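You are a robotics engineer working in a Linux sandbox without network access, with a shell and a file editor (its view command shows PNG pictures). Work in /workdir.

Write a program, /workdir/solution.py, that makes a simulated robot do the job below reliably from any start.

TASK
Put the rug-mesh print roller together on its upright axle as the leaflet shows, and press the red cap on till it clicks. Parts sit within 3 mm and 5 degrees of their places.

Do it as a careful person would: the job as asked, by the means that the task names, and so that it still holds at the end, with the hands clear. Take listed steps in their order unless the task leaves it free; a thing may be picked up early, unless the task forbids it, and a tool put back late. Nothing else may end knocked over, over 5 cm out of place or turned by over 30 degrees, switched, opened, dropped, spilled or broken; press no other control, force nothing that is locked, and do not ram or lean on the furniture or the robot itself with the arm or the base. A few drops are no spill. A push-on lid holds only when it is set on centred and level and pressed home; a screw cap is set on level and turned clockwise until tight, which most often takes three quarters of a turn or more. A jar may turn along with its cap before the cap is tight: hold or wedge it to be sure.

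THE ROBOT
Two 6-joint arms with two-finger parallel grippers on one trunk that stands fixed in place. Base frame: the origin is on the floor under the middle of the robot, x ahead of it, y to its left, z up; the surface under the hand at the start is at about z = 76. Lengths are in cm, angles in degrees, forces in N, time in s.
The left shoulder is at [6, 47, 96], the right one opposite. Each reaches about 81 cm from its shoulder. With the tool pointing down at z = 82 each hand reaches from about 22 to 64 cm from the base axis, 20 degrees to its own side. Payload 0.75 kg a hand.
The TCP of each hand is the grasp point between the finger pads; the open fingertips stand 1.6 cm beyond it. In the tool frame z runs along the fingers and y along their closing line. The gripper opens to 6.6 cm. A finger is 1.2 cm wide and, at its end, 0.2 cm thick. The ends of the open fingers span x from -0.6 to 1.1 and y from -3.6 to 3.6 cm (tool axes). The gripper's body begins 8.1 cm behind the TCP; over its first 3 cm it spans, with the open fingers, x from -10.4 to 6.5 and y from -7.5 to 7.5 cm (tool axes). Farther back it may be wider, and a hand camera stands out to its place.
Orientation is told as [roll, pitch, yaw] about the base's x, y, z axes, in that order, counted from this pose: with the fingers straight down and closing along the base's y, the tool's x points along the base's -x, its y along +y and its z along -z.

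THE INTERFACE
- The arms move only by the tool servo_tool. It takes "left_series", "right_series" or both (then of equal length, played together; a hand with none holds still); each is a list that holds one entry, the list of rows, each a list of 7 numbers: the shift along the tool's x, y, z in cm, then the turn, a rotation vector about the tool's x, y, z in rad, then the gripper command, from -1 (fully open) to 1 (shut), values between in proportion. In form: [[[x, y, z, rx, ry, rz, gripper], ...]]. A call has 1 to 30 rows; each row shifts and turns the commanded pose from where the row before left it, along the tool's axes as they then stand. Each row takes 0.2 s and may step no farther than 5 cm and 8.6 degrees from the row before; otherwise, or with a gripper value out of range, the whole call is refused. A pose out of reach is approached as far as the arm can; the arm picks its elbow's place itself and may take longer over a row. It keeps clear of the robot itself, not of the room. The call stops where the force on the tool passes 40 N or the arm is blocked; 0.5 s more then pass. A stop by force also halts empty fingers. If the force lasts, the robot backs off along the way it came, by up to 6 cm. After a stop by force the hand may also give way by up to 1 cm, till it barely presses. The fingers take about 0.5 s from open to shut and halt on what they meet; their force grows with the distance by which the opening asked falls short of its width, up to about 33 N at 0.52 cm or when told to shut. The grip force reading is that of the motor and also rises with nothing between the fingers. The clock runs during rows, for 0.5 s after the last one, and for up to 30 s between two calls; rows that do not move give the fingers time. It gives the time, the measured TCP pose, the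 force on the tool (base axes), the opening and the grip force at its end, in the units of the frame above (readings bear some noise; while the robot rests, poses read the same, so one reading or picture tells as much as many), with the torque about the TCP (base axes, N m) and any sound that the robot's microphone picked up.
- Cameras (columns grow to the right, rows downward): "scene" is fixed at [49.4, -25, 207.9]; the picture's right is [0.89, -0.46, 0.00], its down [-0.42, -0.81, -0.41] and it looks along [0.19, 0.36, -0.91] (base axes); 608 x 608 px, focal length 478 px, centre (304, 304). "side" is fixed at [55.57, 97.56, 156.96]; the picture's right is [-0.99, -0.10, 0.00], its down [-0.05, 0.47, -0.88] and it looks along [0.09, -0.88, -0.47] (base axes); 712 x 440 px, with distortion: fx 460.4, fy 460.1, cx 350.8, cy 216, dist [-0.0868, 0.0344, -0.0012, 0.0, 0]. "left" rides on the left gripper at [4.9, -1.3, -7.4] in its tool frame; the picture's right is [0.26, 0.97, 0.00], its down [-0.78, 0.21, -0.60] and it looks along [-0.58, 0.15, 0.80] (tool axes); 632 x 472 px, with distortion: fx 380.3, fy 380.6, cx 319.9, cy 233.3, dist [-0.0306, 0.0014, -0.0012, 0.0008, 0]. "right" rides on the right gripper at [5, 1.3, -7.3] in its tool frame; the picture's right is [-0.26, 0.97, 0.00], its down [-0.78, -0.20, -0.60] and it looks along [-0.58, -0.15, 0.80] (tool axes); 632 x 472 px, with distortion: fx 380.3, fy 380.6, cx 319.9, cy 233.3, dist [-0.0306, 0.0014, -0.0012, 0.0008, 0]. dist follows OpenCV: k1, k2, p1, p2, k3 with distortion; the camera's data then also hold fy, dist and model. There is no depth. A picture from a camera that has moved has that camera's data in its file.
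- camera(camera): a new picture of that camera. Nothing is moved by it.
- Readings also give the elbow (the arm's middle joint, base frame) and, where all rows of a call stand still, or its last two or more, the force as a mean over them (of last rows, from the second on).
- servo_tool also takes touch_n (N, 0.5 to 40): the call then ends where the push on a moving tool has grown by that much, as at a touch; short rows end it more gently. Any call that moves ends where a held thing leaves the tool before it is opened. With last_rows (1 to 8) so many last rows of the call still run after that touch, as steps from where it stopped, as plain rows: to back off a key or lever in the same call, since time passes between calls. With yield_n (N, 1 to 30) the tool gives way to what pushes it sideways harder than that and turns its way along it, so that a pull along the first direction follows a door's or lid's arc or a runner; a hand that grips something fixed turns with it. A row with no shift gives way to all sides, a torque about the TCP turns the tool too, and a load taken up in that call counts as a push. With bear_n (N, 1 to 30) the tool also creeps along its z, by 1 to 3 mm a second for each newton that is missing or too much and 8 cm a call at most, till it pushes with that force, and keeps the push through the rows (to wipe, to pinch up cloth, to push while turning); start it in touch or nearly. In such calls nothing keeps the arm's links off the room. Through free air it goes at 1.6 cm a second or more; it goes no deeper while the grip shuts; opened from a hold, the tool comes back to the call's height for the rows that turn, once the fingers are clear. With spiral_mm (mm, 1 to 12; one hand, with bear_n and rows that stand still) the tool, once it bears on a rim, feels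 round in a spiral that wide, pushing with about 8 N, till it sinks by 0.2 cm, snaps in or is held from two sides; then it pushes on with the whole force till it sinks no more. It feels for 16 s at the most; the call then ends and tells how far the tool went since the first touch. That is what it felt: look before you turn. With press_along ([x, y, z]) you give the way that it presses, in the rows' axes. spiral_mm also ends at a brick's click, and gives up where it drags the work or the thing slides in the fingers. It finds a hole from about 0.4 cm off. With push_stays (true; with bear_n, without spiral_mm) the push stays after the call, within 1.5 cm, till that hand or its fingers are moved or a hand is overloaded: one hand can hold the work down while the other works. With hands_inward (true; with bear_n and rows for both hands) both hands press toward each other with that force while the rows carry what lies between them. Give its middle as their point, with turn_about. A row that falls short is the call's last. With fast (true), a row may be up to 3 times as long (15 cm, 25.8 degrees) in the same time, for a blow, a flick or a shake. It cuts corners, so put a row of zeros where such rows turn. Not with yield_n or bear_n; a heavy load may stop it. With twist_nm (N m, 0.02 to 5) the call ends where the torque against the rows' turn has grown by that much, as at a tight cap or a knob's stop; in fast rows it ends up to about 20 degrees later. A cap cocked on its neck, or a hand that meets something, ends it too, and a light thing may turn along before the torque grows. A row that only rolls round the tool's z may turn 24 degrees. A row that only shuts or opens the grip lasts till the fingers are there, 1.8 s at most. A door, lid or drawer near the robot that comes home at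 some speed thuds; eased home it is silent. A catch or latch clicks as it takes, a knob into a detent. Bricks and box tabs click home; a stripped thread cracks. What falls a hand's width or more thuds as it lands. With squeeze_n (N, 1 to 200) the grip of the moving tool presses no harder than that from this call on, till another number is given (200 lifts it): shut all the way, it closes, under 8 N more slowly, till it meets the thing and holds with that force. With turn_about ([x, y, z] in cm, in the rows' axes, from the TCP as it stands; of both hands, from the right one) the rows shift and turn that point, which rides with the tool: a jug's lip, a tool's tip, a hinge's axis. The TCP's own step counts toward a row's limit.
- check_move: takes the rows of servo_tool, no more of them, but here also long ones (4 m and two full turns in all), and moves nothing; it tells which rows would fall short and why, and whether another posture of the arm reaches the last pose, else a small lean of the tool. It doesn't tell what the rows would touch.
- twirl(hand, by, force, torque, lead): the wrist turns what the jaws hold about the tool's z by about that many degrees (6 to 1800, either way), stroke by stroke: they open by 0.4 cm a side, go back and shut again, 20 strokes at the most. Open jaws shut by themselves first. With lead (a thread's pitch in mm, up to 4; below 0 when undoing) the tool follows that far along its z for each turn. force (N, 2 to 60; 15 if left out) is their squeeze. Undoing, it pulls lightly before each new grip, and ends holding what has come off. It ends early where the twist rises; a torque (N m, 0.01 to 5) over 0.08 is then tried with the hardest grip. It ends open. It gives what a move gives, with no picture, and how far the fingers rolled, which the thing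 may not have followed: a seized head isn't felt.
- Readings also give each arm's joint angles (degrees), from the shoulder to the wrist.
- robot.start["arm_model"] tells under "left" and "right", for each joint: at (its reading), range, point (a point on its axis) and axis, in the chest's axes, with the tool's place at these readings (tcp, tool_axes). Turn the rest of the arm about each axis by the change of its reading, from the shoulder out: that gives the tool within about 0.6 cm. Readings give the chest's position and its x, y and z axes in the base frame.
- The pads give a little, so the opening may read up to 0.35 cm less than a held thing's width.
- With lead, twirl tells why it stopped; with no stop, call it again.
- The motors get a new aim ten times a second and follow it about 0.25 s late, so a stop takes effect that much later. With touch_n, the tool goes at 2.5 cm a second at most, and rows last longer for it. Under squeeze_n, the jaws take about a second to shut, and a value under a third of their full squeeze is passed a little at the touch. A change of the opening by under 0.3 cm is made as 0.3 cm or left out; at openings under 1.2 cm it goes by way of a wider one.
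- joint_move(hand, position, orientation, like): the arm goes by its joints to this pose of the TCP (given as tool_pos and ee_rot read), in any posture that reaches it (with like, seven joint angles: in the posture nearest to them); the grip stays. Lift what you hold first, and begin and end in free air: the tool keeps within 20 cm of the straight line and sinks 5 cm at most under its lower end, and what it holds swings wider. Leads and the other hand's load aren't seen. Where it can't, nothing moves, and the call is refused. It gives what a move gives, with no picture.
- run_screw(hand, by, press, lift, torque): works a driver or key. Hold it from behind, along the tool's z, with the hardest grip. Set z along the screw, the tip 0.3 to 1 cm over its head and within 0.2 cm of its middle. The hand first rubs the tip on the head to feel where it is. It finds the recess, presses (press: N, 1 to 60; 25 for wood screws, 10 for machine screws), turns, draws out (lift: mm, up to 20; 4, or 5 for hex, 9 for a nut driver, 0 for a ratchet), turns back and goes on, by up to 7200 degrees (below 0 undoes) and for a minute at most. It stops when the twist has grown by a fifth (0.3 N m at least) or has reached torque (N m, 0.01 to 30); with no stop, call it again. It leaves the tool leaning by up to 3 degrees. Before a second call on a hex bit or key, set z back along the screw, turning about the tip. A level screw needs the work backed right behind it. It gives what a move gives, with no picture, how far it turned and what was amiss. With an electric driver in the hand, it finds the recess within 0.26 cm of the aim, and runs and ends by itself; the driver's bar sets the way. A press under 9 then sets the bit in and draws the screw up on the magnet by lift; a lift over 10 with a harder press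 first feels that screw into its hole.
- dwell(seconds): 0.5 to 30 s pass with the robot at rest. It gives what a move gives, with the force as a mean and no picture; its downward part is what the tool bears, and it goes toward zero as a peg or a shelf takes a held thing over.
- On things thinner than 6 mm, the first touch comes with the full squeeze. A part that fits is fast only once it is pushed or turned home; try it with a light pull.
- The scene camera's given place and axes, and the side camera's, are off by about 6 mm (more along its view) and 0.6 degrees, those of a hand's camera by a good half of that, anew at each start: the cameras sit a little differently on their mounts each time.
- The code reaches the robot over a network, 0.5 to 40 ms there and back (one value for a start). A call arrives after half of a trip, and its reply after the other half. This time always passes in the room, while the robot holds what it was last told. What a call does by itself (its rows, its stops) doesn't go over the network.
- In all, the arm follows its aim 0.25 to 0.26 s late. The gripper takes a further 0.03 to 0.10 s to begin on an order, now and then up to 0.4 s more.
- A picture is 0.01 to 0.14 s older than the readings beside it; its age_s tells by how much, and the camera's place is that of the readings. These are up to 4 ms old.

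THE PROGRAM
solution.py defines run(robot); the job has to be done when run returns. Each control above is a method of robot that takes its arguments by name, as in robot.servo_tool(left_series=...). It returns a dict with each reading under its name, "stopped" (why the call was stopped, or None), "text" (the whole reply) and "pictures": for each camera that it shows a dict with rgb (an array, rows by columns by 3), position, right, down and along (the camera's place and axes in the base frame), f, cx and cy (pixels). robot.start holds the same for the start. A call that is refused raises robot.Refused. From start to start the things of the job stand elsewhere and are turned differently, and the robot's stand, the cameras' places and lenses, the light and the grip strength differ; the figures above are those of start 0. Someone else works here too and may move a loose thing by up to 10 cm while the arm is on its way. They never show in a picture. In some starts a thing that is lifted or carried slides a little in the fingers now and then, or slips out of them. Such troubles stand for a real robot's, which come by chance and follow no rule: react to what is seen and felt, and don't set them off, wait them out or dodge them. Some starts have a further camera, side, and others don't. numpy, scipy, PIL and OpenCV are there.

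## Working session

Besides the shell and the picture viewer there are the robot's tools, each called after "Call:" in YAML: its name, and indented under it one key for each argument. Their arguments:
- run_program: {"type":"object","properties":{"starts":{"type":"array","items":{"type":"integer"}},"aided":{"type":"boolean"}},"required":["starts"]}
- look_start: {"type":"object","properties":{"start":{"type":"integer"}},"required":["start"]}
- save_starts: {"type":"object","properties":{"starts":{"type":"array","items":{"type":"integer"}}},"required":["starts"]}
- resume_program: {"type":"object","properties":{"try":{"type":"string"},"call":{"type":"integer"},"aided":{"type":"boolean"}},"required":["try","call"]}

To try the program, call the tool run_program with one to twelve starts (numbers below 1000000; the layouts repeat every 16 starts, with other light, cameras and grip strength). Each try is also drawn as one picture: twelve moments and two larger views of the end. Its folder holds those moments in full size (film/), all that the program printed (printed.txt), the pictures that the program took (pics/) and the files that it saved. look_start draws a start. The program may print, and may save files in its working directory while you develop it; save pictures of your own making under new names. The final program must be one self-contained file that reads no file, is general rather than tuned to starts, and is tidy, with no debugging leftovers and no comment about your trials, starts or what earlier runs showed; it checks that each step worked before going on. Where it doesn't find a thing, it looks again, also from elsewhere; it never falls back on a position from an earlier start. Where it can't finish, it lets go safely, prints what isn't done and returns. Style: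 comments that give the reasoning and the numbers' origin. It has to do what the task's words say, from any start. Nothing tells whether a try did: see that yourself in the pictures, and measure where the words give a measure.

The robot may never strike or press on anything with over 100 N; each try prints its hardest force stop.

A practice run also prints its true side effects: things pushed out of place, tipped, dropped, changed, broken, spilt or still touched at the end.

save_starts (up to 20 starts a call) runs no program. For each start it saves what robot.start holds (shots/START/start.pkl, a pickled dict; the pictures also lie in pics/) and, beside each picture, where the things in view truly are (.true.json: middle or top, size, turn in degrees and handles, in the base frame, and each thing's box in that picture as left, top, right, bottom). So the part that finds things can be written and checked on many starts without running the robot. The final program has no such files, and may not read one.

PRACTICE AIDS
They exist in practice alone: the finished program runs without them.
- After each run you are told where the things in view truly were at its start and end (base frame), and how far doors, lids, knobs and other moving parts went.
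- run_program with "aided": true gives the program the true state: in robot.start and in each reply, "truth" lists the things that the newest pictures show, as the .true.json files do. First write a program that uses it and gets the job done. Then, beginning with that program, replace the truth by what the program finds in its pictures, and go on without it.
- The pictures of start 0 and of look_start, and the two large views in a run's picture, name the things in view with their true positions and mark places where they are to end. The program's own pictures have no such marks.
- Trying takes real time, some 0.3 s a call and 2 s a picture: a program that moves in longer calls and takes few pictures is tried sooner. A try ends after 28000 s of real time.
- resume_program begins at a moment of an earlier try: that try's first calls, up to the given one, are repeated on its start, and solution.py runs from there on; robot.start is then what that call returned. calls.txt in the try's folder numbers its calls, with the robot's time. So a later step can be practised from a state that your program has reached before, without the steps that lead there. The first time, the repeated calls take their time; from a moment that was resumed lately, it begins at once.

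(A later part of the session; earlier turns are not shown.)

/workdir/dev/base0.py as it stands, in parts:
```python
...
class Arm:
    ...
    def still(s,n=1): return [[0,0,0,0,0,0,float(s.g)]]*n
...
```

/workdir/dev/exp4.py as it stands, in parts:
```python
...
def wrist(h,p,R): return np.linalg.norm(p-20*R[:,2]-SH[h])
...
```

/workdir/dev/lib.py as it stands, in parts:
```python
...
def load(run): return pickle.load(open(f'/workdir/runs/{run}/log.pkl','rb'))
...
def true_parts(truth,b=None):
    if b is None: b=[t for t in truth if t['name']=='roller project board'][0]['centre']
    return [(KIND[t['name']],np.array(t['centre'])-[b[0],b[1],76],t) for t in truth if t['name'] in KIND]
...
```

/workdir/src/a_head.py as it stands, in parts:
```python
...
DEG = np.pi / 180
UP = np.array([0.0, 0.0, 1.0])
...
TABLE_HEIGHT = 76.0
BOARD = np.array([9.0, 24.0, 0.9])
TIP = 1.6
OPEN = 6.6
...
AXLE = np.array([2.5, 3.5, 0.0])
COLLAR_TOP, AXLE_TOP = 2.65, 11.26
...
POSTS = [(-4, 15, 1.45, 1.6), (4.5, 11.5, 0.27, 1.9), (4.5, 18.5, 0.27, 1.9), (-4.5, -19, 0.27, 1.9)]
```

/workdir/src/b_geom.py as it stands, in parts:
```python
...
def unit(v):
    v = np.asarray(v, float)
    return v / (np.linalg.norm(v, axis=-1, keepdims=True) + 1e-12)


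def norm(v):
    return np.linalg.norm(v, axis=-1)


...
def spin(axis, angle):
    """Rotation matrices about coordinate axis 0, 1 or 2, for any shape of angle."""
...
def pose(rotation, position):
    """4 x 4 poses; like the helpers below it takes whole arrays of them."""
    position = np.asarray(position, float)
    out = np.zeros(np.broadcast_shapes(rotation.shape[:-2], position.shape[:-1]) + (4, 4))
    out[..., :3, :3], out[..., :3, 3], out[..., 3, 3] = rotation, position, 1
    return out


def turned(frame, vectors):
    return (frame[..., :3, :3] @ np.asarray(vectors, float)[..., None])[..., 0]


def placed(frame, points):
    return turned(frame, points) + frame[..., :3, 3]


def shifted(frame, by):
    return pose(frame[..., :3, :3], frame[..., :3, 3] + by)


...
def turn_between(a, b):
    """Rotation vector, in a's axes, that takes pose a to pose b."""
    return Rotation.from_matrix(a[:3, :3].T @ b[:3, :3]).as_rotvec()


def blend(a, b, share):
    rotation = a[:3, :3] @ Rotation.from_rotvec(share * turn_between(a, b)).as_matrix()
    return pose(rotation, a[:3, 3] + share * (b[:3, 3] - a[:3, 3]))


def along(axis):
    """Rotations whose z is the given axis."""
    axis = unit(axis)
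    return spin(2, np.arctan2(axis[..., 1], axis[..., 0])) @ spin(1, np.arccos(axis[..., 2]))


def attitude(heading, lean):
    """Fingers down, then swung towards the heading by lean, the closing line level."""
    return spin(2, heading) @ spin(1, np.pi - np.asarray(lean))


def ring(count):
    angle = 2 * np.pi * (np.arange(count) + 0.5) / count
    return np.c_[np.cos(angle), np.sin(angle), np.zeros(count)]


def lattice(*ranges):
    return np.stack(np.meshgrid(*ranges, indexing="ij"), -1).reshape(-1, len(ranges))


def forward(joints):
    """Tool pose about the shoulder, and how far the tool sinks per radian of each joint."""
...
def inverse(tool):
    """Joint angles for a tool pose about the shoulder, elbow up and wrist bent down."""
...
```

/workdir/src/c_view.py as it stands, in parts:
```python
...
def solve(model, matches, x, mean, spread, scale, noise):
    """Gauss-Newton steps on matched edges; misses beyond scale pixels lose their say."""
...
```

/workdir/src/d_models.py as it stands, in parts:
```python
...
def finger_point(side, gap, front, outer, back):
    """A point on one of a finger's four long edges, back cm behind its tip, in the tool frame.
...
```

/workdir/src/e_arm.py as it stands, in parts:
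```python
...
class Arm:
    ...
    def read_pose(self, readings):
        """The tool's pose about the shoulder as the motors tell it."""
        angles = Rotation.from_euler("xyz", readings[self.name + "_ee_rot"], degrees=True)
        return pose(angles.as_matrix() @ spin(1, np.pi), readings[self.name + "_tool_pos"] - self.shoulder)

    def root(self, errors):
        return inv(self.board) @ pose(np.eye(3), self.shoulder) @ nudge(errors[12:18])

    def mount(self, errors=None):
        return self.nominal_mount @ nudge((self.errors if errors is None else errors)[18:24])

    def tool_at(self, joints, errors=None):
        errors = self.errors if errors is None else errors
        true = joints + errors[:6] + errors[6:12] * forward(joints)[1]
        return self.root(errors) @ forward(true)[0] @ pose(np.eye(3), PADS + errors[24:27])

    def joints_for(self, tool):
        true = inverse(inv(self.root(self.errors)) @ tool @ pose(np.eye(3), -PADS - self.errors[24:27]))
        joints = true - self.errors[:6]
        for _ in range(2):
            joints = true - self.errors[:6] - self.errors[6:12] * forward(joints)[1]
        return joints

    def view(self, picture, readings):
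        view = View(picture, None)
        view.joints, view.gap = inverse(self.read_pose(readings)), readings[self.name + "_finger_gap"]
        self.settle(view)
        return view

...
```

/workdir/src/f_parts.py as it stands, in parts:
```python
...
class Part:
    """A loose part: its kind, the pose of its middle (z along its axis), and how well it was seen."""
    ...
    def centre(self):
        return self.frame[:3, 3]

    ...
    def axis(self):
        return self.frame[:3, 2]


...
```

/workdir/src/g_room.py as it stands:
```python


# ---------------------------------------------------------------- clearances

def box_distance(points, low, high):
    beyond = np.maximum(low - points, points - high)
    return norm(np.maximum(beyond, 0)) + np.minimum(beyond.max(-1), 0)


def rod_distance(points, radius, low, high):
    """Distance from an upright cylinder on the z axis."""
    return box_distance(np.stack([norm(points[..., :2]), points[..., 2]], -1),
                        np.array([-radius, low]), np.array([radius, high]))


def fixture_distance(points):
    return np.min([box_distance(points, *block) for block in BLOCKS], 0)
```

```bash
cd /workdir; cat >> src/g_room.py <<'E'


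def room_distance(points, parts):
    """Distance from the table, the board and all that stands on it, the given parts included."""
    found = [points[..., 2], box_distance(points, -BOARD, BOARD), fixture_distance(points),
             rod_distance(points - AXLE, 0.3, 0, AXLE_TOP), rod_distance(points - AXLE, 0.7, 0, COLLAR_TOP),
             np.maximum(points[..., 2] - CLUTTER_HEIGHT, -box_distance(points[..., :2], *WORK_AREA))]
    found += [rod_distance(points - [x, y, 0], radius, 0, top) for x, y, radius, top in POSTS]
    for part in parts:
        local = (points - part.centre) @ part.frame[:3, :3]
        found.append(rod_distance(local, part.shape.radius, -part.shape.half, part.shape.half))
    return np.min(found, 0)


def gripper_balls(side, gap):
    """Centres and radii of balls that outline a gripper, in the tool frame."""
    centres, radii = [], []
    for back in (0, 0.4, 0.9, 1.5, 2.2, 3, 4, 5, 6.2, 7.5, 9):
        for finger in (-1, 1):
            for outer in (0, 1):
                ends = [finger_point(finger, gap, front, outer, min(back, 6.6)) for front in (0, 1)]
                row = np.linspace(*ends, 3 if back < 4 else 4)
                centres += list(row * [1, 1, 0] + (TIP - back) * UP)
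                radii += [0.09 * back] * len(row)
    for low, high in GRIPPER_BLOCKS:
        block = lattice(*[np.linspace(a, b, int((b - a) / 2.5) + 2) for a, b in zip(low, high)])
        centres += list(block * [1, side, 1])
        radii += [0.7] * len(block)
    return np.array(centres), np.array(radii)


def part_balls(shape, hold):
    """The same for a part that is held at this pose in the tool frame."""
    heights = np.linspace(-shape.half, shape.half, 2 + int(shape.half))
    points = np.vstack([ring(10) * radius + z * UP for z in heights for radius in (shape.radius, shape.radius / 2)])
    return placed(hold, points), np.zeros(len(points))


def clearance(balls, tools, parts):
    centres, radii = balls
    points = centres @ np.swapaxes(tools[..., :3, :3], -1, -2) + tools[..., None, :3, 3]
    return (room_distance(points.astype(np.float32), parts) - radii).min(-1)
E
cat >> src/a_head.py <<'E'
WORK_AREA = np.array([[-60.0, -35.0], [24.0, 35.0]])
CLUTTER_HEIGHT = 9.0
# Corners, in the left tool's frame, of: rail, camera, the housing opposite, motor and wrist.
GRIPPER_BLOCKS = [((-2.6, -7.5, -10.8), (2.0, 7.5, -8.1)), ((2.5, -2.2, -9.0), (6.2, -0.4, -6.8)),
                  ((-11.0, -2.6, -14.0), (-5.6, 2.6, -9.3)), ((-3.8, -3.5, -22.0), (3.2, 3.5, -13.0))]
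E
cat > src/h_hand.py <<'E'


# ---------------------------------------------------------------- moving an arm

class Trouble(Exception):
    """A step did not work; the job may try again in another way."""


class Hand(Arm):
    """An arm that moves to true poses. Each joint rests short of its aim by its friction, so the
    aim is set beyond the goal by a lag, one for each direction, that is learned on the way."""

    LAG = np.array([[-0.25, -0.9, -0.6, -0.3, -0.3, -0.3], [0.25, 0.5, 0.4, 0.3, 0.3, 0.3]]) * DEG

    def __init__(self, robot, name):
        super().__init__(name, robot.start)
        self.robot, self.readings = robot, robot.start
        self.aim = self.read_pose(robot.start)
        self.lag = self.LAG.copy()
        self.opening = OPEN
        self.held = None
        self.axle = AXLE.copy()

    @property
    def joints(self):
        return inverse(self.read_pose(self.readings))

    @property
    def tool(self):
        return self.tool_at(self.joints)

    @property
    def gap(self):
        return self.readings[self.name + "_finger_gap"]

    def balls(self, gap=None):
        """The outline of the gripper with what it holds."""
        found = [gripper_balls(self.side, self.gap if gap is None else gap)]
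        if self.held:
            found.append(part_balls(self.held.shape, self.held.frame))
        return [np.concatenate(field) for field in zip(*found)]

    def strain(self, tools):
        """How awkward these poses are for the arm; infinite within some degrees of its limits."""
        q = np.moveaxis(self.joints_for(tools), -1, 0) / DEG
        cost = ((np.maximum(75 - q[2], 0) / 22) ** 2 + (q[3] / 40) ** 2
                + (np.maximum(35 - q[4], 0) / 15) ** 2 + (q[5] / 100) ** 2)
        possible = ((q[1] < 66) & (q[2] > 38) & (q[2] < 150) & (abs(q[3]) < 100)
                    & (q[4] > 14) & (q[4] < 121) & (abs(q[5]) < 165))
        return np.where(possible, cost, np.inf)

    def send(self, aims, rest=1, **options):
        """Play joint aims as rows, followed by rows that stand still."""
        rows, grip = [], 1 - 2 * self.opening / OPEN
        for goal in (forward(joints)[0] for joints in aims):
            start = self.aim
            count = int(max(norm(goal[:3, 3] - start[:3, 3]) / 4.8, norm(turn_between(start, goal)) / (8.3 * DEG))) + 1
            for k in range(count):
                after = blend(start, goal, (k + 1) / count)
                rows.append([*(inv(self.aim) @ after)[:3, 3], *turn_between(self.aim, after), grip])
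                self.aim = after
        rows = np.array(rows + [[0] * 6 + [grip]] * rest, float).tolist()
        for first in range(0, len(rows), 30):
            self.readings = self.robot.servo_tool(**{self.name + "_series": [rows[first:first + 30]]}, **options)
            if self.readings["stopped"]:
                raise Trouble("the %s arm was stopped: %s" % (self.name, self.readings["stopped"]))

    def follow(self, path, learn=True):
        """Go through these joint angles."""
        before, lag, aims = self.joints, inverse(self.aim) - self.joints, []
        for last, joints in zip([before, *path], path):
            lag = np.where(joints - last > 0.012 * DEG, np.maximum(lag, self.lag[1]), lag)
            lag = np.where(joints - last < -0.012 * DEG, np.minimum(lag, self.lag[0]), lag)
            aims.append(joints + lag)
        self.send(aims)
        if learn and len(path) == 1:
            went, lag = self.joints - before, aims[-1] - self.joints
            for row, sign in enumerate((-1, 1)):
                self.lag[row] += np.where((went * sign > 0.06 * DEG) & ((path[0] - before) * sign > 0),
                                          0.5 * (lag - self.lag[row]), 0)

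    def step(self, tool, point, learn=True):
        """One move towards a pose, exact at a point in the tool frame; returns what is then missing.

        The wrist sticks and slips by some tenths of a degree, so it is left alone while it is
        that near, and the three big joints make up for it.
        """
        now, joints, goal = self.joints, self.joints_for(tool), placed(tool, point)
        joints[3:] = np.where(abs(joints - now) < 0.7 * DEG, now, joints)[3:]
        spots = placed(self.tool_at(joints + np.vstack([np.zeros(6), 1e-4 * np.eye(6)[:3]])), point)
        joints[:3] += np.linalg.solve((spots[1:] - spots[0]).T * 1e4, goal - spots[0])
        self.follow([joints], learn)
        missing = goal - placed(self.tool, point)
        dbg('step', missing=missing, goal=goal, want=joints, lag=self.lag.copy())  #DBG
        return missing

    def home_in(self, tool, point, tolerance, tries=8):
        """Correct till the point is within tolerance sideways; its height matters less."""
        missing = placed(tool, point) - placed(self.tool, point)
        for _ in range(tries):
            if norm(missing * [1, 1, 0.3]) < tolerance:
                break
            missing = self.step(tool, point)
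        return norm(missing[:2])

    def glide(self, tool, point, stride, learn=True):
        """Go straight to a pose in short strides; False if something is in the way."""
        start = self.tool
        way = placed(tool, point) - placed(start, point)
        count = int(norm(way) / stride) + 1
        for k in range(count):
            share = (k + 1) / count
            between = shifted(tool, (share - 1) * way)
            if self.step(between, point, learn) @ unit(way) > 0.5 and k > 0:
                return False
        return True

    def route(self, start, goal, stride):
        """Joint angles from pose to pose: by the joints, but with the height changing evenly."""
        ends = self.joints_for(np.array([start, goal]))
        count = int(max(norm(goal[:3, 3] - start[:3, 3]), 22 * abs(ends[1] - ends[0]).max()) / stride) + 1
        tools = self.tool_at(np.linspace(*ends, count + 1))
        tools[:, 2, 3] = np.linspace(start[2, 3], goal[2, 3], count + 1)
        return tools[1:]

    def travel(self, goal, parts):
        """Go up, across and down to a pose, no higher than it takes to clear everything."""
        start, balls = self.tool, self.balls()
        ends = np.array([start, goal])
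        lowest = (placed(ends[:, None], balls[0])[..., 2] - balls[1]).min(1)
        enough = min(1.5, clearance(balls, ends, parts).min() - 0.15)
        # A part that was moved unseen stands 7 cm high at most; short ways need not mind that.
        short = norm((goal - start)[:2, 3]) < 3 and norm(turn_between(start, goal)) < 15 * DEG
        best = None
        for level in ([0] if short else []) + list(np.arange(8.5, 18, 1.5)):
            tops = shifted(ends, np.maximum(level - lowest, 0)[:, None] * UP)
            legs = [(a, b) for a, b in zip([start, *tops], [*tops, goal]) if abs(a - b).max() > 1e-6]
            room = min([clearance(balls, self.route(*leg, 1.2), parts).min() for leg in legs] + [9])
            if best is None or (room > best[0] + 0.1 and (self.joints_for(tops)[:, 2] > 25 * DEG).all()):
                best = room, legs
            if best[0] >= enough:
                break
        if best[0] < min(enough, 0.3):
            raise Trouble("no free way for the %s hand" % self.name)
        for leg in best[1]:
            self.follow(self.joints_for(self.route(*leg, 2.5 if self.held else 3.5)))

    def park(self, parts):
        """Rest the hand at its own side, out of the other's way and out of the scene camera's sight."""
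        rest = pose(attitude(-self.side * 25 * DEG, 0), [26, self.side * 38, TABLE_HEIGHT + 27])
        goal = inv(self.board) @ rest
        if norm((goal - self.tool)[:3, 3]) > 5:
            self.travel(goal, parts)

    def set_fingers(self, opening, **options):
        self.opening = opening
        self.send([], rest=3, **options)

    def picture(self):
        return self.view(self.robot.camera(camera=self.name)["pictures"][self.name], self.readings)

    def heading_to(self, point):
        offset = point - self.root(self.errors)[:3, 3]
        return np.arctan2(offset[1], offset[0])

    def viewpoint(self, point, distance, heading, lean, parts, margin=1.5):
        """The free pose nearest to the wish that shows a point between the fingertips, or None."""
        changes = lattice(np.arange(-60, 61, 12.0), np.arange(-20, 31, 10.0), [0, -3, 4])
        sight = placed(self.mount(), unit([0, -0.2, 1]) * (distance + changes[:, 2:]))
        rotations = attitude(heading + changes[:, 0] * DEG, lean + changes[:, 1] * DEG)
        tools = pose(rotations, point - turned(rotations, sight))
        eyes = (tools @ self.mount())[:, :3, 3]
        rays = point + np.linspace(2.5, 10, 11)[:, None] * unit(eyes - point)[:, None]
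        hidden = room_distance(rays, [part for part in parts if norm(part.centre - point) > 1]).min(1) < 0.3
        cost = ((changes / [20, 14, 3]) ** 2).sum(1) + 0.3 * self.strain(tools) + 6 * hidden
        cost[clearance(self.balls(OPEN), tools, parts) < margin] = np.inf
        return tools[cost.argmin()] if cost.min() < np.inf else None

    def look(self, point, distance, heading, lean, parts, margin=1.5):
        """A list with the view of a point, or an empty one if the hand cannot get there."""
        tool = self.viewpoint(np.asarray(point, float), distance, heading, lean, parts, margin)
        if tool is None:
            return []
        if self.opening < OPEN:
            self.set_fingers(OPEN)
        self.travel(tool, parts)
        self.send([], rest=1)
        return [self.picture()]
E
cat > src/i_plan.py <<'E'


# ---------------------------------------------------------------- choosing grips

HEADINGS = np.arange(0, 360, 10) * DEG
RISES = np.array([0.4, 0.9, 1.5, 2.2, 3, 4, 5, 6.5, 8])

Grasp = namedtuple("Grasp", "cost hand tool opening way_out direct")
Landing = namedtuple("Landing", "cost frame drop")


def grip_pose(shape, lean):
    """The tool's pose in a part's frame for a grip across it, leaning against its axis."""
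    back = 0.5 * abs(np.sin(lean))
    # The fingertips' lower corners stay 0.15 cm above a flat part's foot. A tall part is taken
    # a little above its middle, so that it hangs and the camera sees both its ends.
    height = 0.8 if shape.half > 2 else 0.15 - shape.half + back * np.cos(lean) + 0.48 * abs(np.sin(lean))
    rotation = attitude(0, lean)
    return pose(rotation, height * UP - (TIP - back) * rotation[:, 2])


def tightness(room):
    return np.where(room > 0.12, 8 * np.maximum(0.55 - room, 0), np.inf)


def landing(hand, shape, hold, seat, parts, lift, drops):
    """The best way round to lower a held part, from lift cm up, till its middle is at seat.

    Where the gripper has no room that far down, it lets go up to drops cm above.
    """
    frames = pose(spin(2, HEADINGS), seat)
    tools = frames @ inv(hold)
    cost = (hand.strain(tools) + hand.strain(shifted(tools, lift * UP))) / 2
    good = np.argsort(cost)[:min(14, np.isfinite(cost).sum())]
    if not len(good):
        return Landing(np.inf, None, 0)
    balls = gripper_balls(hand.side, 2 * shape.radius + 0.8)
    room = clearance(balls, shifted(tools[good, None], RISES[:, None] * UP), parts)
    room = np.minimum.accumulate(room[:, ::-1], 1)[:, ::-1]
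    drop = RISES - RISES[0]
    total = cost[good, None] + tightness(room - 0.2 * (drop > 0)) + np.where(drop <= drops, 0.7 * drop, np.inf)
    k, level = np.unravel_index(total.argmin(), total.shape)
    return Landing(total[k, level], frames[good[k]], drop[level])


def free_spot(hand, shape, hold, parts, hands):
    """The best place on the board to stand a held part, for a hand that reaches the axle to take it."""
    spots = lattice(np.arange(-6, 6.1, 1.5), np.arange(-21, 21.1, 1.5), [BOARD[2] + shape.half])
    column = spots[:, None] * [1, 1, 0] + np.array([1.5, 3, 6])[:, None] * UP
    around = column[:, :, None] + ring(12) * (shape.radius + 1.2)
    free = room_distance(np.concatenate([column[:, :, None], around], 2), parts).min((1, 2)) > 0.55
    crowd = np.maximum(6 - room_distance(spots * [1, 1, 0] + 8 * UP, parts), 0)

    def easiest(hand, points, hold):
        return hand.strain(pose(spin(2, HEADINGS), points[..., None, :]) @ inv(hold)).min(-1)

    usual = inv(grip_pose(shape, 25 * DEG))
    again = np.min([easiest(other, spots, usual) + easiest(other, AXLE + 13 * UP, usual) for other in hands], 0)
    cost = np.where(free, again + easiest(hand, spots, hold) + 0.3 * crowd + 0.02 * spots[:, 0] ** 2, np.inf)
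    best = Landing(np.inf, None, 0)
    for k in np.argsort(cost)[:min(4, np.isfinite(cost).sum())]:
        found = landing(hand, shape, hold, spots[k], parts, 8, 0)
        best = min(best, found._replace(cost=(found.cost + cost[k]) / 2), key=lambda option: option.cost)
    return best


def choose_grasp(hands, part, others, seat, takers=None):
    """The best grip on a part: one that can go straight to seat on the axle, else one to move it by."""
    shape, best = part.shape, None
    frames = [part.frame]
    if part.kind != "cap":
        frames.append(part.frame @ pose(spin(1, np.pi), np.zeros(3)))
    frames = (np.array(frames)[:, None] @ pose(spin(2, HEADINGS), np.zeros(3))).reshape(-1, 4, 4)
    for hand in takers or hands:
        for lean in np.array([22, 30, 14, 45, 5, -10, -30, -45, 60, -60]) * DEG:
            tools = frames @ grip_pose(shape, lean)
            cost = hand.strain(tools) + 0.3 * hand.strain(shifted(tools, 9 * UP)) + ((lean / DEG - 22) / 25) ** 2
            good = np.nonzero((tools[:, 2, 2] < -0.3) & (cost < (best.cost if best else np.inf)))[0]
            if not len(good):
                continue
            options = []
            for play in (1.4, 0.7):
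                balls = gripper_balls(hand.side, 2 * shape.radius + play)
                for way in (UP + 0 * tools[good, :3, 2], -tools[good, :3, 2]):
                    path = shifted(tools[good, None], np.r_[0, RISES][:, None] * way[:, None])
                    room = clearance(balls, path, others)
                    room = np.where(room[:, 0] > 0.05, room[:, 1:].min(1), 0)
                    room = np.minimum(room, 0.25 + clearance(balls, path[:, :1], [part])[:, 0])
                    carried = clearance(part_balls(shape, inv(grip_pose(shape, lean))), path[:, 2:], others).min(1)
                    total = cost[good] + tightness(room) + np.where(carried > -0.1, 0, np.inf) + 0.3 * len(options)
                    k = total.argmin()
                    options.append(Grasp(total[k], hand, tools[good[k]], 2 * shape.radius + play, way[k], False))
            grasp = min(options, key=lambda option: option.cost)
            if grasp.cost >= (best.cost if best else np.inf):
                continue
            hold, onward = inv(grip_pose(shape, lean)), np.inf
            if seat is not None and 10 * DEG < lean < 35 * DEG:
                onward = landing(hand, shape, hold, seat, others, AXLE_TOP + 1.5 + shape.half - seat[2], 5).cost
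                grasp = grasp._replace(direct=bool(onward < 6))
            if not grasp.direct:
                onward = 4 + free_spot(hand, shape, hold, others, hands).cost
            if grasp.cost + onward < (best.cost if best else np.inf):
                best = grasp._replace(cost=grasp.cost + onward)
    return best
E
cat >> dev/lib.py <<'E'
def dbg(*a,**k): pass
E
cat > dev/plan.py <<'E'
exec(open('/workdir/dev/lib.py').read())
class Rb: pass
seats=[('disc',3.05),('core',6.45),('sleeve',6.4),('disc',9.85),('cap',11.0)]
for n in map(int,sys.argv[1:]) if sys.argv[1:] else range(16):
    r=Rb(); r.start=pickle.load(open(f'/workdir/shots/{n}/start.pkl','rb'))
    T=json.load(open(f'/workdir/shots/{n}/pics/000_scene.true.json')); T=T if isinstance(T,list) else T['things']
    b=[t for t in T if t['name']=='roller project board'][0]['centre']
    hands=[Hand(r,h) for h in ('left','right')]
    for h in hands: h.board=pose(np.eye(3),[b[0],b[1],76])
    loose=[]
    for k,c,t in true_parts(T):
        ax=UP
        if t['tilt']:
            tl=t['tilt']*DEG; d=np.array([np.sign(c[0]),0,0]) if abs(c[1])<24 else np.array([0,np.sign(c[1]),0])
            if t['tilt']>60: d=unit([1,.3,0]) if k!='cap' else unit([.8,.6,0])
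            ax=UP*np.cos(tl)+d*np.sin(tl)
        loose.append(Part(k,pose(along(ax),c+[0,0,.02])))
    stack=[]; s='%2d '%n; t0=time.time()
    for k,z in seats:
        seat=AXLE+z*UP
        for rep in range(3):
            G=[(choose_grasp(hands,p,[o for o in loose+stack if o is not p],seat),p) for p in loose if p.kind==k]; G=[g for g in G if g[0]]
            if not G: s+='| %s NONE '%k; break
            g,p=min(G,key=lambda a:a[0].cost); others=[o for o in loose+stack if o is not p]; hold=inv(g.tool)@p.frame
            if hold[2,2]>0 and k!='cap' or (abs(hold[2,2])<1e-3): hold=hold@pose(spin(1,np.pi),np.zeros(3))
            s+='| %s %s c%.1f b%.0f%s%s'%(k,g.hand.name[0],g.cost,np.arctan2(-hold[0,2],-hold[2,2])/DEG,' tight' if g.opening<2*p.shape.radius+1 else '',' ax' if g.way_out[2]<.999 else '')
            if g.direct:
                l=landing(g.hand,p.shape,hold,seat,others,AXLE_TOP+1.5+p.shape.half-z,5); s+=' d%.1f '%l.drop
                loose.remove(p); stack.append(Part(k,pose(np.eye(3),seat))); break
            l=free_spot(g.hand,p.shape,hold,others,hands); p.frame=l.frame; s+=' ->%.0f,%.0f '%tuple(p.centre[:2])
    print(s,'%.0fs'%(time.time()-t0),flush=True)
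E
python dev/plan.py
```

```text
 0 | disc l c1.1 b14 d0.0 | core l c0.0 b22 d0.0 | sleeve l c0.1 b14 d0.0 | disc NONE | cap r c5.9 b14 ->-4,-10 | cap l c1.4 b22 d0.0  27s
 1 | disc l c1.2 b14 d0.0 | core l c0.0 b22 d0.0 | sleeve l c1.0 b14 d0.0 | disc r c5.7 b14 ->-4,-10 | disc l c1.5 b22 d0.0 | cap r c5.3 b30 d0.0  36s
 2 | disc l c1.5 b22 d0.0 | core r c0.8 b22 d0.0 | sleeve l c1.4 b22 d0.0 | disc r c21.2 b-45 tight ->-6,-3 | disc l c1.5 b30 d0.0 | cap l c2.3 b22 d0.0  27s
 3 | disc r c1.5 b22 d0.0 | core r c0.3 b30 d0.0 | sleeve r c0.6 b22 d0.0 | disc l c3.2 b22 d0.0 | cap r c2.9 b14 d0.0  27s
 4 | disc l c1.5 b22 d0.0 | core r c0.2 b22 d0.0 | sleeve l c0.6 b22 d0.0 | disc r c1.4 b22 d0.0 | cap l c1.9 b22 d0.0  19s
 5 | disc l c1.9 b14 d0.0 | core l c0.1 b22 d0.0 | sleeve l c0.1 b14 d0.0 | disc NONE | cap l c2.0 b30 d0.0  14s
 6 | disc r c1.3 b22 d0.0 | core l c0.1 b14 d0.0 | sleeve r c0.9 b22 d0.0 | disc l c3.4 b14 d0.0 | cap r c3.6 b14 d0.0  19s
 7 | disc l c1.0 b22 d0.0 | core l c0.1 b22 d0.0 | sleeve NONE | disc l c1.4 b14 d0.0 | cap r c3.6 b22 d0.0  18s
 8 | disc r c1.4 b22 d0.0 | core r c0.6 b30 d0.0 | sleeve l c0.7 b22 d0.0 | disc l c1.5 b22 d0.0 | cap r c2.6 b22 d0.0  16s
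 9 | disc l c1.1 b14 d0.0 | core l c0.1 b14 d0.0 | sleeve l c0.1 b14 d0.0 | disc r c14.5 b45 ->-6,-12 | disc l c1.5 b22 d0.0 | cap r c6.3 b14 ->-4,-10 | cap l c1.4 b22 d0.0  32s
10 | disc l c1.1 b14 d0.0 | core l c1.3 b22 d0.0 | sleeve l c1.1 b30 d0.0 | disc r c3.0 b14 d0.0 | cap r c2.4 b22 d0.0  20s
11 | disc l c1.3 b14 d0.0 | core l c0.3 b22 d0.0 | sleeve l c0.5 b30 d0.0 | disc l c1.7 b14 d0.0 | cap r c6.6 b30 d0.0  21s
12 | disc l c1.8 b14 d0.0 | core l c0.9 b14 d0.0 | sleeve l c0.1 b22 d0.0 | disc r c6.0 b14 ->-4,-14 | disc l c1.6 b30 d0.0 | cap l c1.9 b14 d0.0  35s
13 | disc l c1.1 b14 d0.0 | core l c20.7 b-45 ->-4,9 | core l c0.1 b14 d0.0 | sleeve r c1.9 b14 d0.0 | disc r c2.6 b14 d0.0 | cap l c4.2 b30 d0.0  28s
14 | disc r c1.4 b22 d0.0 | core r c0.8 b22 d0.0 | sleeve l c0.7 b22 d0.0 | disc l c2.6 b22 d0.0 | cap NONE  20s
15 | disc r c0.4 b22 d0.0 | core l c12.4 b60 ->0,12 | core l c0.1 b14 d0.0 | sleeve l c0.1 b14 d0.0 | disc l c1.6 b14 d0.0 | cap l c1.6 b14 d0.0  21s
```

```bash
cd /workdir; ls -la . src dev; wc -l src/* dev/*; cat src/a_head.py src/b_geom.py
```

```text
.:
total 44
drwxr-xr-x  9 agent agent 4096 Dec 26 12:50 .
drwxr-xr-x 22 root  root  4096 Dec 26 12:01 ..
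drwxr-xr-x  2 agent agent 4096 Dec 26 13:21 dev
drwxr-xr-x  2 agent agent 4096 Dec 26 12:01 pics
drwxr-xr-x 18 agent agent 4096 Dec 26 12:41 runs
drwxr-xr-x 18 agent agent 4096 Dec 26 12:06 shots
-rw-r--r--  1 agent agent 5324 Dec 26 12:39 solution.py
drwxr-xr-x  2 agent agent 4096 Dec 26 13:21 src
drwxr-xr-x  3 agent agent 4096 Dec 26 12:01 start0
drwxr-xr-x  2 agent agent 4096 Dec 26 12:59 tmp

dev:
total 64
drwxr-xr-x 2 agent agent 4096 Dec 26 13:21 .
drwxr-xr-x 9 agent agent 4096 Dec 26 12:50 ..
-rw-r--r-- 1 agent agent 2477 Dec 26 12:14 base0.py
-rw-r--r-- 1 agent agent 1269 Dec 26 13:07 cal.py
-rw-r--r-- 1 agent agent  700 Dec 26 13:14 det.py
-rw-r--r-- 1 agent agent 1196 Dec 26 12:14 exp1.py
-rw-r--r-- 1 agent agent 1226 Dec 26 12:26 exp2.py
-rw-r--r-- 1 agent agent  497 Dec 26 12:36 exp3.py
-rw-r--r-- 1 agent agent 1842 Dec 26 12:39 exp4.py
-rw-r--r-- 1 agent agent 4712 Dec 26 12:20 gt.py
-rw-r--r-- 1 agent agent 2136 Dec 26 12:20 kfit.py
-rw-r--r-- 1 agent agent 1005 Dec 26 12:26 kin0.py
-rw-r--r-- 1 agent agent 2269 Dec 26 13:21 lib.py
-rw-r--r-- 1 agent agent 2038 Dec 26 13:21 plan.py
-rw-r--r-- 1 agent agent 2945 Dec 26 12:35 tools.py

src:
total 76
drwxr-xr-x 2 agent agent 4096 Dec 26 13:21 .
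drwxr-xr-x 9 agent agent 4096 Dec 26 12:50 ..
-rw-r--r-- 1 agent agent 2527 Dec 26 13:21 a_head.py
-rw-r--r-- 1 agent agent 4103 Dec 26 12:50 b_geom.py
-rw-r--r-- 1 agent agent 6495 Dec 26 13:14 c_view.py
-rw-r--r-- 1 agent agent 5002 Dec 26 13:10 d_models.py
-rw-r--r-- 1 agent agent 5960 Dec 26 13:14 e_arm.py
-rw-r--r-- 1 agent agent 5046 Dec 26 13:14 f_parts.py
-rw-r--r-- 1 agent agent 2740 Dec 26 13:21 g_room.py
-rw-r--r-- 1 agent agent 9487 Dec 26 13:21 h_hand.py
-rw-r--r-- 1 agent agent 5703 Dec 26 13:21 i_plan.py
   53 src/a_head.py
  115 src/b_geom.py
  127 src/c_view.py
   98 src/d_models.py
  119 src/e_arm.py
  110 src/f_parts.py
   59 src/g_room.py
  188 src/h_hand.py
  104 src/i_plan.py
   43 dev/base0.py
   18 dev/cal.py
   11 dev/det.py
   19 dev/exp1.py
   32 dev/exp2.py
   11 dev/exp3.py
   38 dev/exp4.py
   76 dev/gt.py
   33 dev/kfit.py
   21 dev/kin0.py
   37 dev/lib.py
   31 dev/plan.py
   61 dev/tools.py
 1404 total
from collections import namedtuple
from copy import copy

import cv2
import numpy as np
from numpy.linalg import inv
from scipy.spatial.transform import Rotation

DEG = np.pi / 180
UP = np.array([0.0, 0.0, 1.0])

# Link lengths, read off robot.start["arm_model"].
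UPPER_ARM = np.array([5.956, 0.0, 30.0])
FOREARM, HAND = 30.0, 19.974

TABLE_HEIGHT = 76.0
BOARD = np.array([9.0, 24.0, 0.9])

TIP = 1.6
OPEN = 6.6
HANDLE_RADIUS = 1.1
HANDLE_ENDS = np.array([[2.5, -5.5, 6.6], [2.5, -13.0, 6.6]])
PADS = np.array([0.35, 0, 0])

# How red, green and blue change on the way out of a body; all zeros stands for any change.
DARKER, LIGHTER, ANY = np.array([0, -0.7, -0.7]), np.array([0.8, 0.5, 0]), np.zeros(3)
LESS_BLUE, LESS_TEAL, LESS_RED = np.array([0.6, 0, -1]), np.array([1.2, -0.7, 0]), np.array([-0.3, 1, 0.3])

Shape = namedtuple("Shape", "radius half rims holes tint crease crease_weight hue hue_spread")
SHAPES = {
    "disc": Shape(1.95, 0.4, [(1.943, -0.365), (1.943, 0.365)], [(0.42, z, LIGHTER) for z in (-0.38, 0.38)],
                  LIGHTER, ANY, 0.3, (-0.11, -0.26), (0.1, 0.1)),
    "core": Shape(1.7, 3.0, [(1.69, -2.98), (1.69, 2.98)], [(0.475, z, LIGHTER) for z in (-3, 3)],
                  ANY, ANY, 1.0, (0.32, 0.34), (0.12, 0.14)),
    "sleeve": Shape(2.02, 2.95, [(1.915, -2.95), (1.915, 2.95)], [(1.75, z, -DARKER) for z in (-2.95, 2.95)],
                    LESS_TEAL, LESS_TEAL, 1.0, (-0.32, -0.12), (0.2, 0.12)),
    "cap": Shape(0.85, 0.75, [(0.835, -0.75), (0.835, 0.3), (0.5, 0.72)], [(0.33, -0.75, LIGHTER)],
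                 LESS_RED, ANY, 0.0, (0.75, -0.1), (0.25, 0.2)),
}

AXLE = np.array([2.5, 3.5, 0.0])
COLLAR_TOP, AXLE_TOP = 2.65, 11.26
# Lowest and highest corner of: plate, posts, wire, handle, its cradle.
BLOCKS = np.array([[[0.45, -1.75, 0], [4.55, 4.75, 2.0]], [[1.1, -1.6, 0], [3.9, 0.05, 4.7]],
                   [[2.2, -3.3, 4.7], [2.8, -0.3, 6.9]], [[1.4, -13.9, 5.5], [3.6, -3.2, 7.7]],
                   [[0.4, -10.55, 0], [4.55, -8.0, 7.1]]])
# x, y, radius and top of: the boss and the three pegs.
POSTS = [(-4, 15, 1.45, 1.6), (4.5, 11.5, 0.27, 1.9), (4.5, 18.5, 0.27, 1.9), (-4.5, -19, 0.27, 1.9)]
WORK_AREA = np.array([[-60.0, -35.0], [24.0, 35.0]])
CLUTTER_HEIGHT = 9.0
# Corners, in the left tool's frame, of: rail, camera, the housing opposite, motor and wrist.
GRIPPER_BLOCKS = [((-2.6, -7.5, -10.8), (2.0, 7.5, -8.1)), ((2.5, -2.2, -9.0), (6.2, -0.4, -6.8)),
                  ((-11.0, -2.6, -14.0), (-5.6, 2.6, -9.3)), ((-3.8, -3.5, -22.0), (3.2, 3.5, -13.0))]


# ---------------------------------------------------------------- geometry

def unit(v):
    v = np.asarray(v, float)
    return v / (np.linalg.norm(v, axis=-1, keepdims=True) + 1e-12)


def norm(v):
    return np.linalg.norm(v, axis=-1)


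def dot(a, b):
    return (a * b).sum(-1)


def spin(axis, angle):
    """Rotation matrices about coordinate axis 0, 1 or 2, for any shape of angle."""
    angle = np.asarray(angle, float)
    out = np.zeros(angle.shape + (3, 3))
    i, j = (axis + 1) % 3, (axis + 2) % 3
    out[..., axis, axis] = 1
    out[..., i, i] = out[..., j, j] = np.cos(angle)
    out[..., j, i] = np.sin(angle)
    out[..., i, j] = -np.sin(angle)
    return out


def pose(rotation, position):
    """4 x 4 poses; like the helpers below it takes whole arrays of them."""
    position = np.asarray(position, float)
    out = np.zeros(np.broadcast_shapes(rotation.shape[:-2], position.shape[:-1]) + (4, 4))
    out[..., :3, :3], out[..., :3, 3], out[..., 3, 3] = rotation, position, 1
    return out


def turned(frame, vectors):
    return (frame[..., :3, :3] @ np.asarray(vectors, float)[..., None])[..., 0]


def placed(frame, points):
    return turned(frame, points) + frame[..., :3, 3]


def shifted(frame, by):
    return pose(frame[..., :3, :3], frame[..., :3, 3] + by)


def nudge(six):
    """Pose from a rotation vector (rad) and a shift."""
    return pose(Rotation.from_rotvec(six[:3]).as_matrix(), six[3:])


def turn_between(a, b):
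    """Rotation vector, in a's axes, that takes pose a to pose b."""
    return Rotation.from_matrix(a[:3, :3].T @ b[:3, :3]).as_rotvec()


def blend(a, b, share):
    rotation = a[:3, :3] @ Rotation.from_rotvec(share * turn_between(a, b)).as_matrix()
    return pose(rotation, a[:3, 3] + share * (b[:3, 3] - a[:3, 3]))


def along(axis):
    """Rotations whose z is the given axis."""
    axis = unit(axis)
    return spin(2, np.arctan2(axis[..., 1], axis[..., 0])) @ spin(1, np.arccos(axis[..., 2]))


def attitude(heading, lean):
    """Fingers down, then swung towards the heading by lean, the closing line level."""
    return spin(2, heading) @ spin(1, np.pi - np.asarray(lean))


def ring(count):
    angle = 2 * np.pi * (np.arange(count) + 0.5) / count
    return np.c_[np.cos(angle), np.sin(angle), np.zeros(count)]


def lattice(*ranges):
    return np.stack(np.meshgrid(*ranges, indexing="ij"), -1).reshape(-1, len(ranges))


def forward(joints):
    """Tool pose about the shoulder, and how far the tool sinks per radian of each joint."""
    q = np.moveaxis(joints, -1, 0)
    heading = spin(2, q[0])
    elbow = turned(heading @ spin(1, q[1]), UPPER_ARM)
    forearm = heading @ spin(1, q[1] + q[2])
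    wrist = elbow + FOREARM * forearm[..., 2]
    rolled = forearm @ spin(2, q[3])
    rotation = rolled @ spin(1, q[4]) @ spin(2, q[5])
    tcp = wrist + HAND * rotation[..., 2]
    levers = np.zeros_like(joints)
    for k, (axis, point) in enumerate([(heading[..., 1], 0), (heading[..., 1], elbow),
                                       (forearm[..., 2], wrist), (rolled[..., 1], wrist)]):
        levers[..., k + 1] = -np.cross(axis, tcp - point)[..., 2]
    return pose(rotation, tcp), levers


def inverse(tool):
    """Joint angles for a tool pose about the shoulder, elbow up and wrist bent down."""
    wrist = tool[..., :3, 3] - HAND * tool[..., :3, 2]
    upper, crook = norm(UPPER_ARM), np.arctan2(UPPER_ARM[0], UPPER_ARM[2])
    cosine = (dot(wrist, wrist) - upper ** 2 - FOREARM ** 2) / (2 * upper * FOREARM)
    bend = np.arccos(np.clip(cosine, -1, 1))
    heading = np.arctan2(wrist[..., 1], wrist[..., 0])
    pitch = (np.arctan2(norm(wrist[..., :2]), wrist[..., 2])
             - np.arctan2(FOREARM * np.sin(bend), upper + FOREARM * np.cos(bend)))
    rest = np.swapaxes(spin(2, heading) @ spin(1, pitch + bend), -1, -2) @ tool[..., :3, :3]
    return np.stack([heading, pitch - crook, bend + crook,
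                     np.arctan2(rest[..., 1, 2], rest[..., 0, 2]),
                     np.arccos(np.clip(rest[..., 2, 2], -1, 1)),
                     np.arctan2(rest[..., 2, 1], -rest[..., 2, 0])], -1)
```

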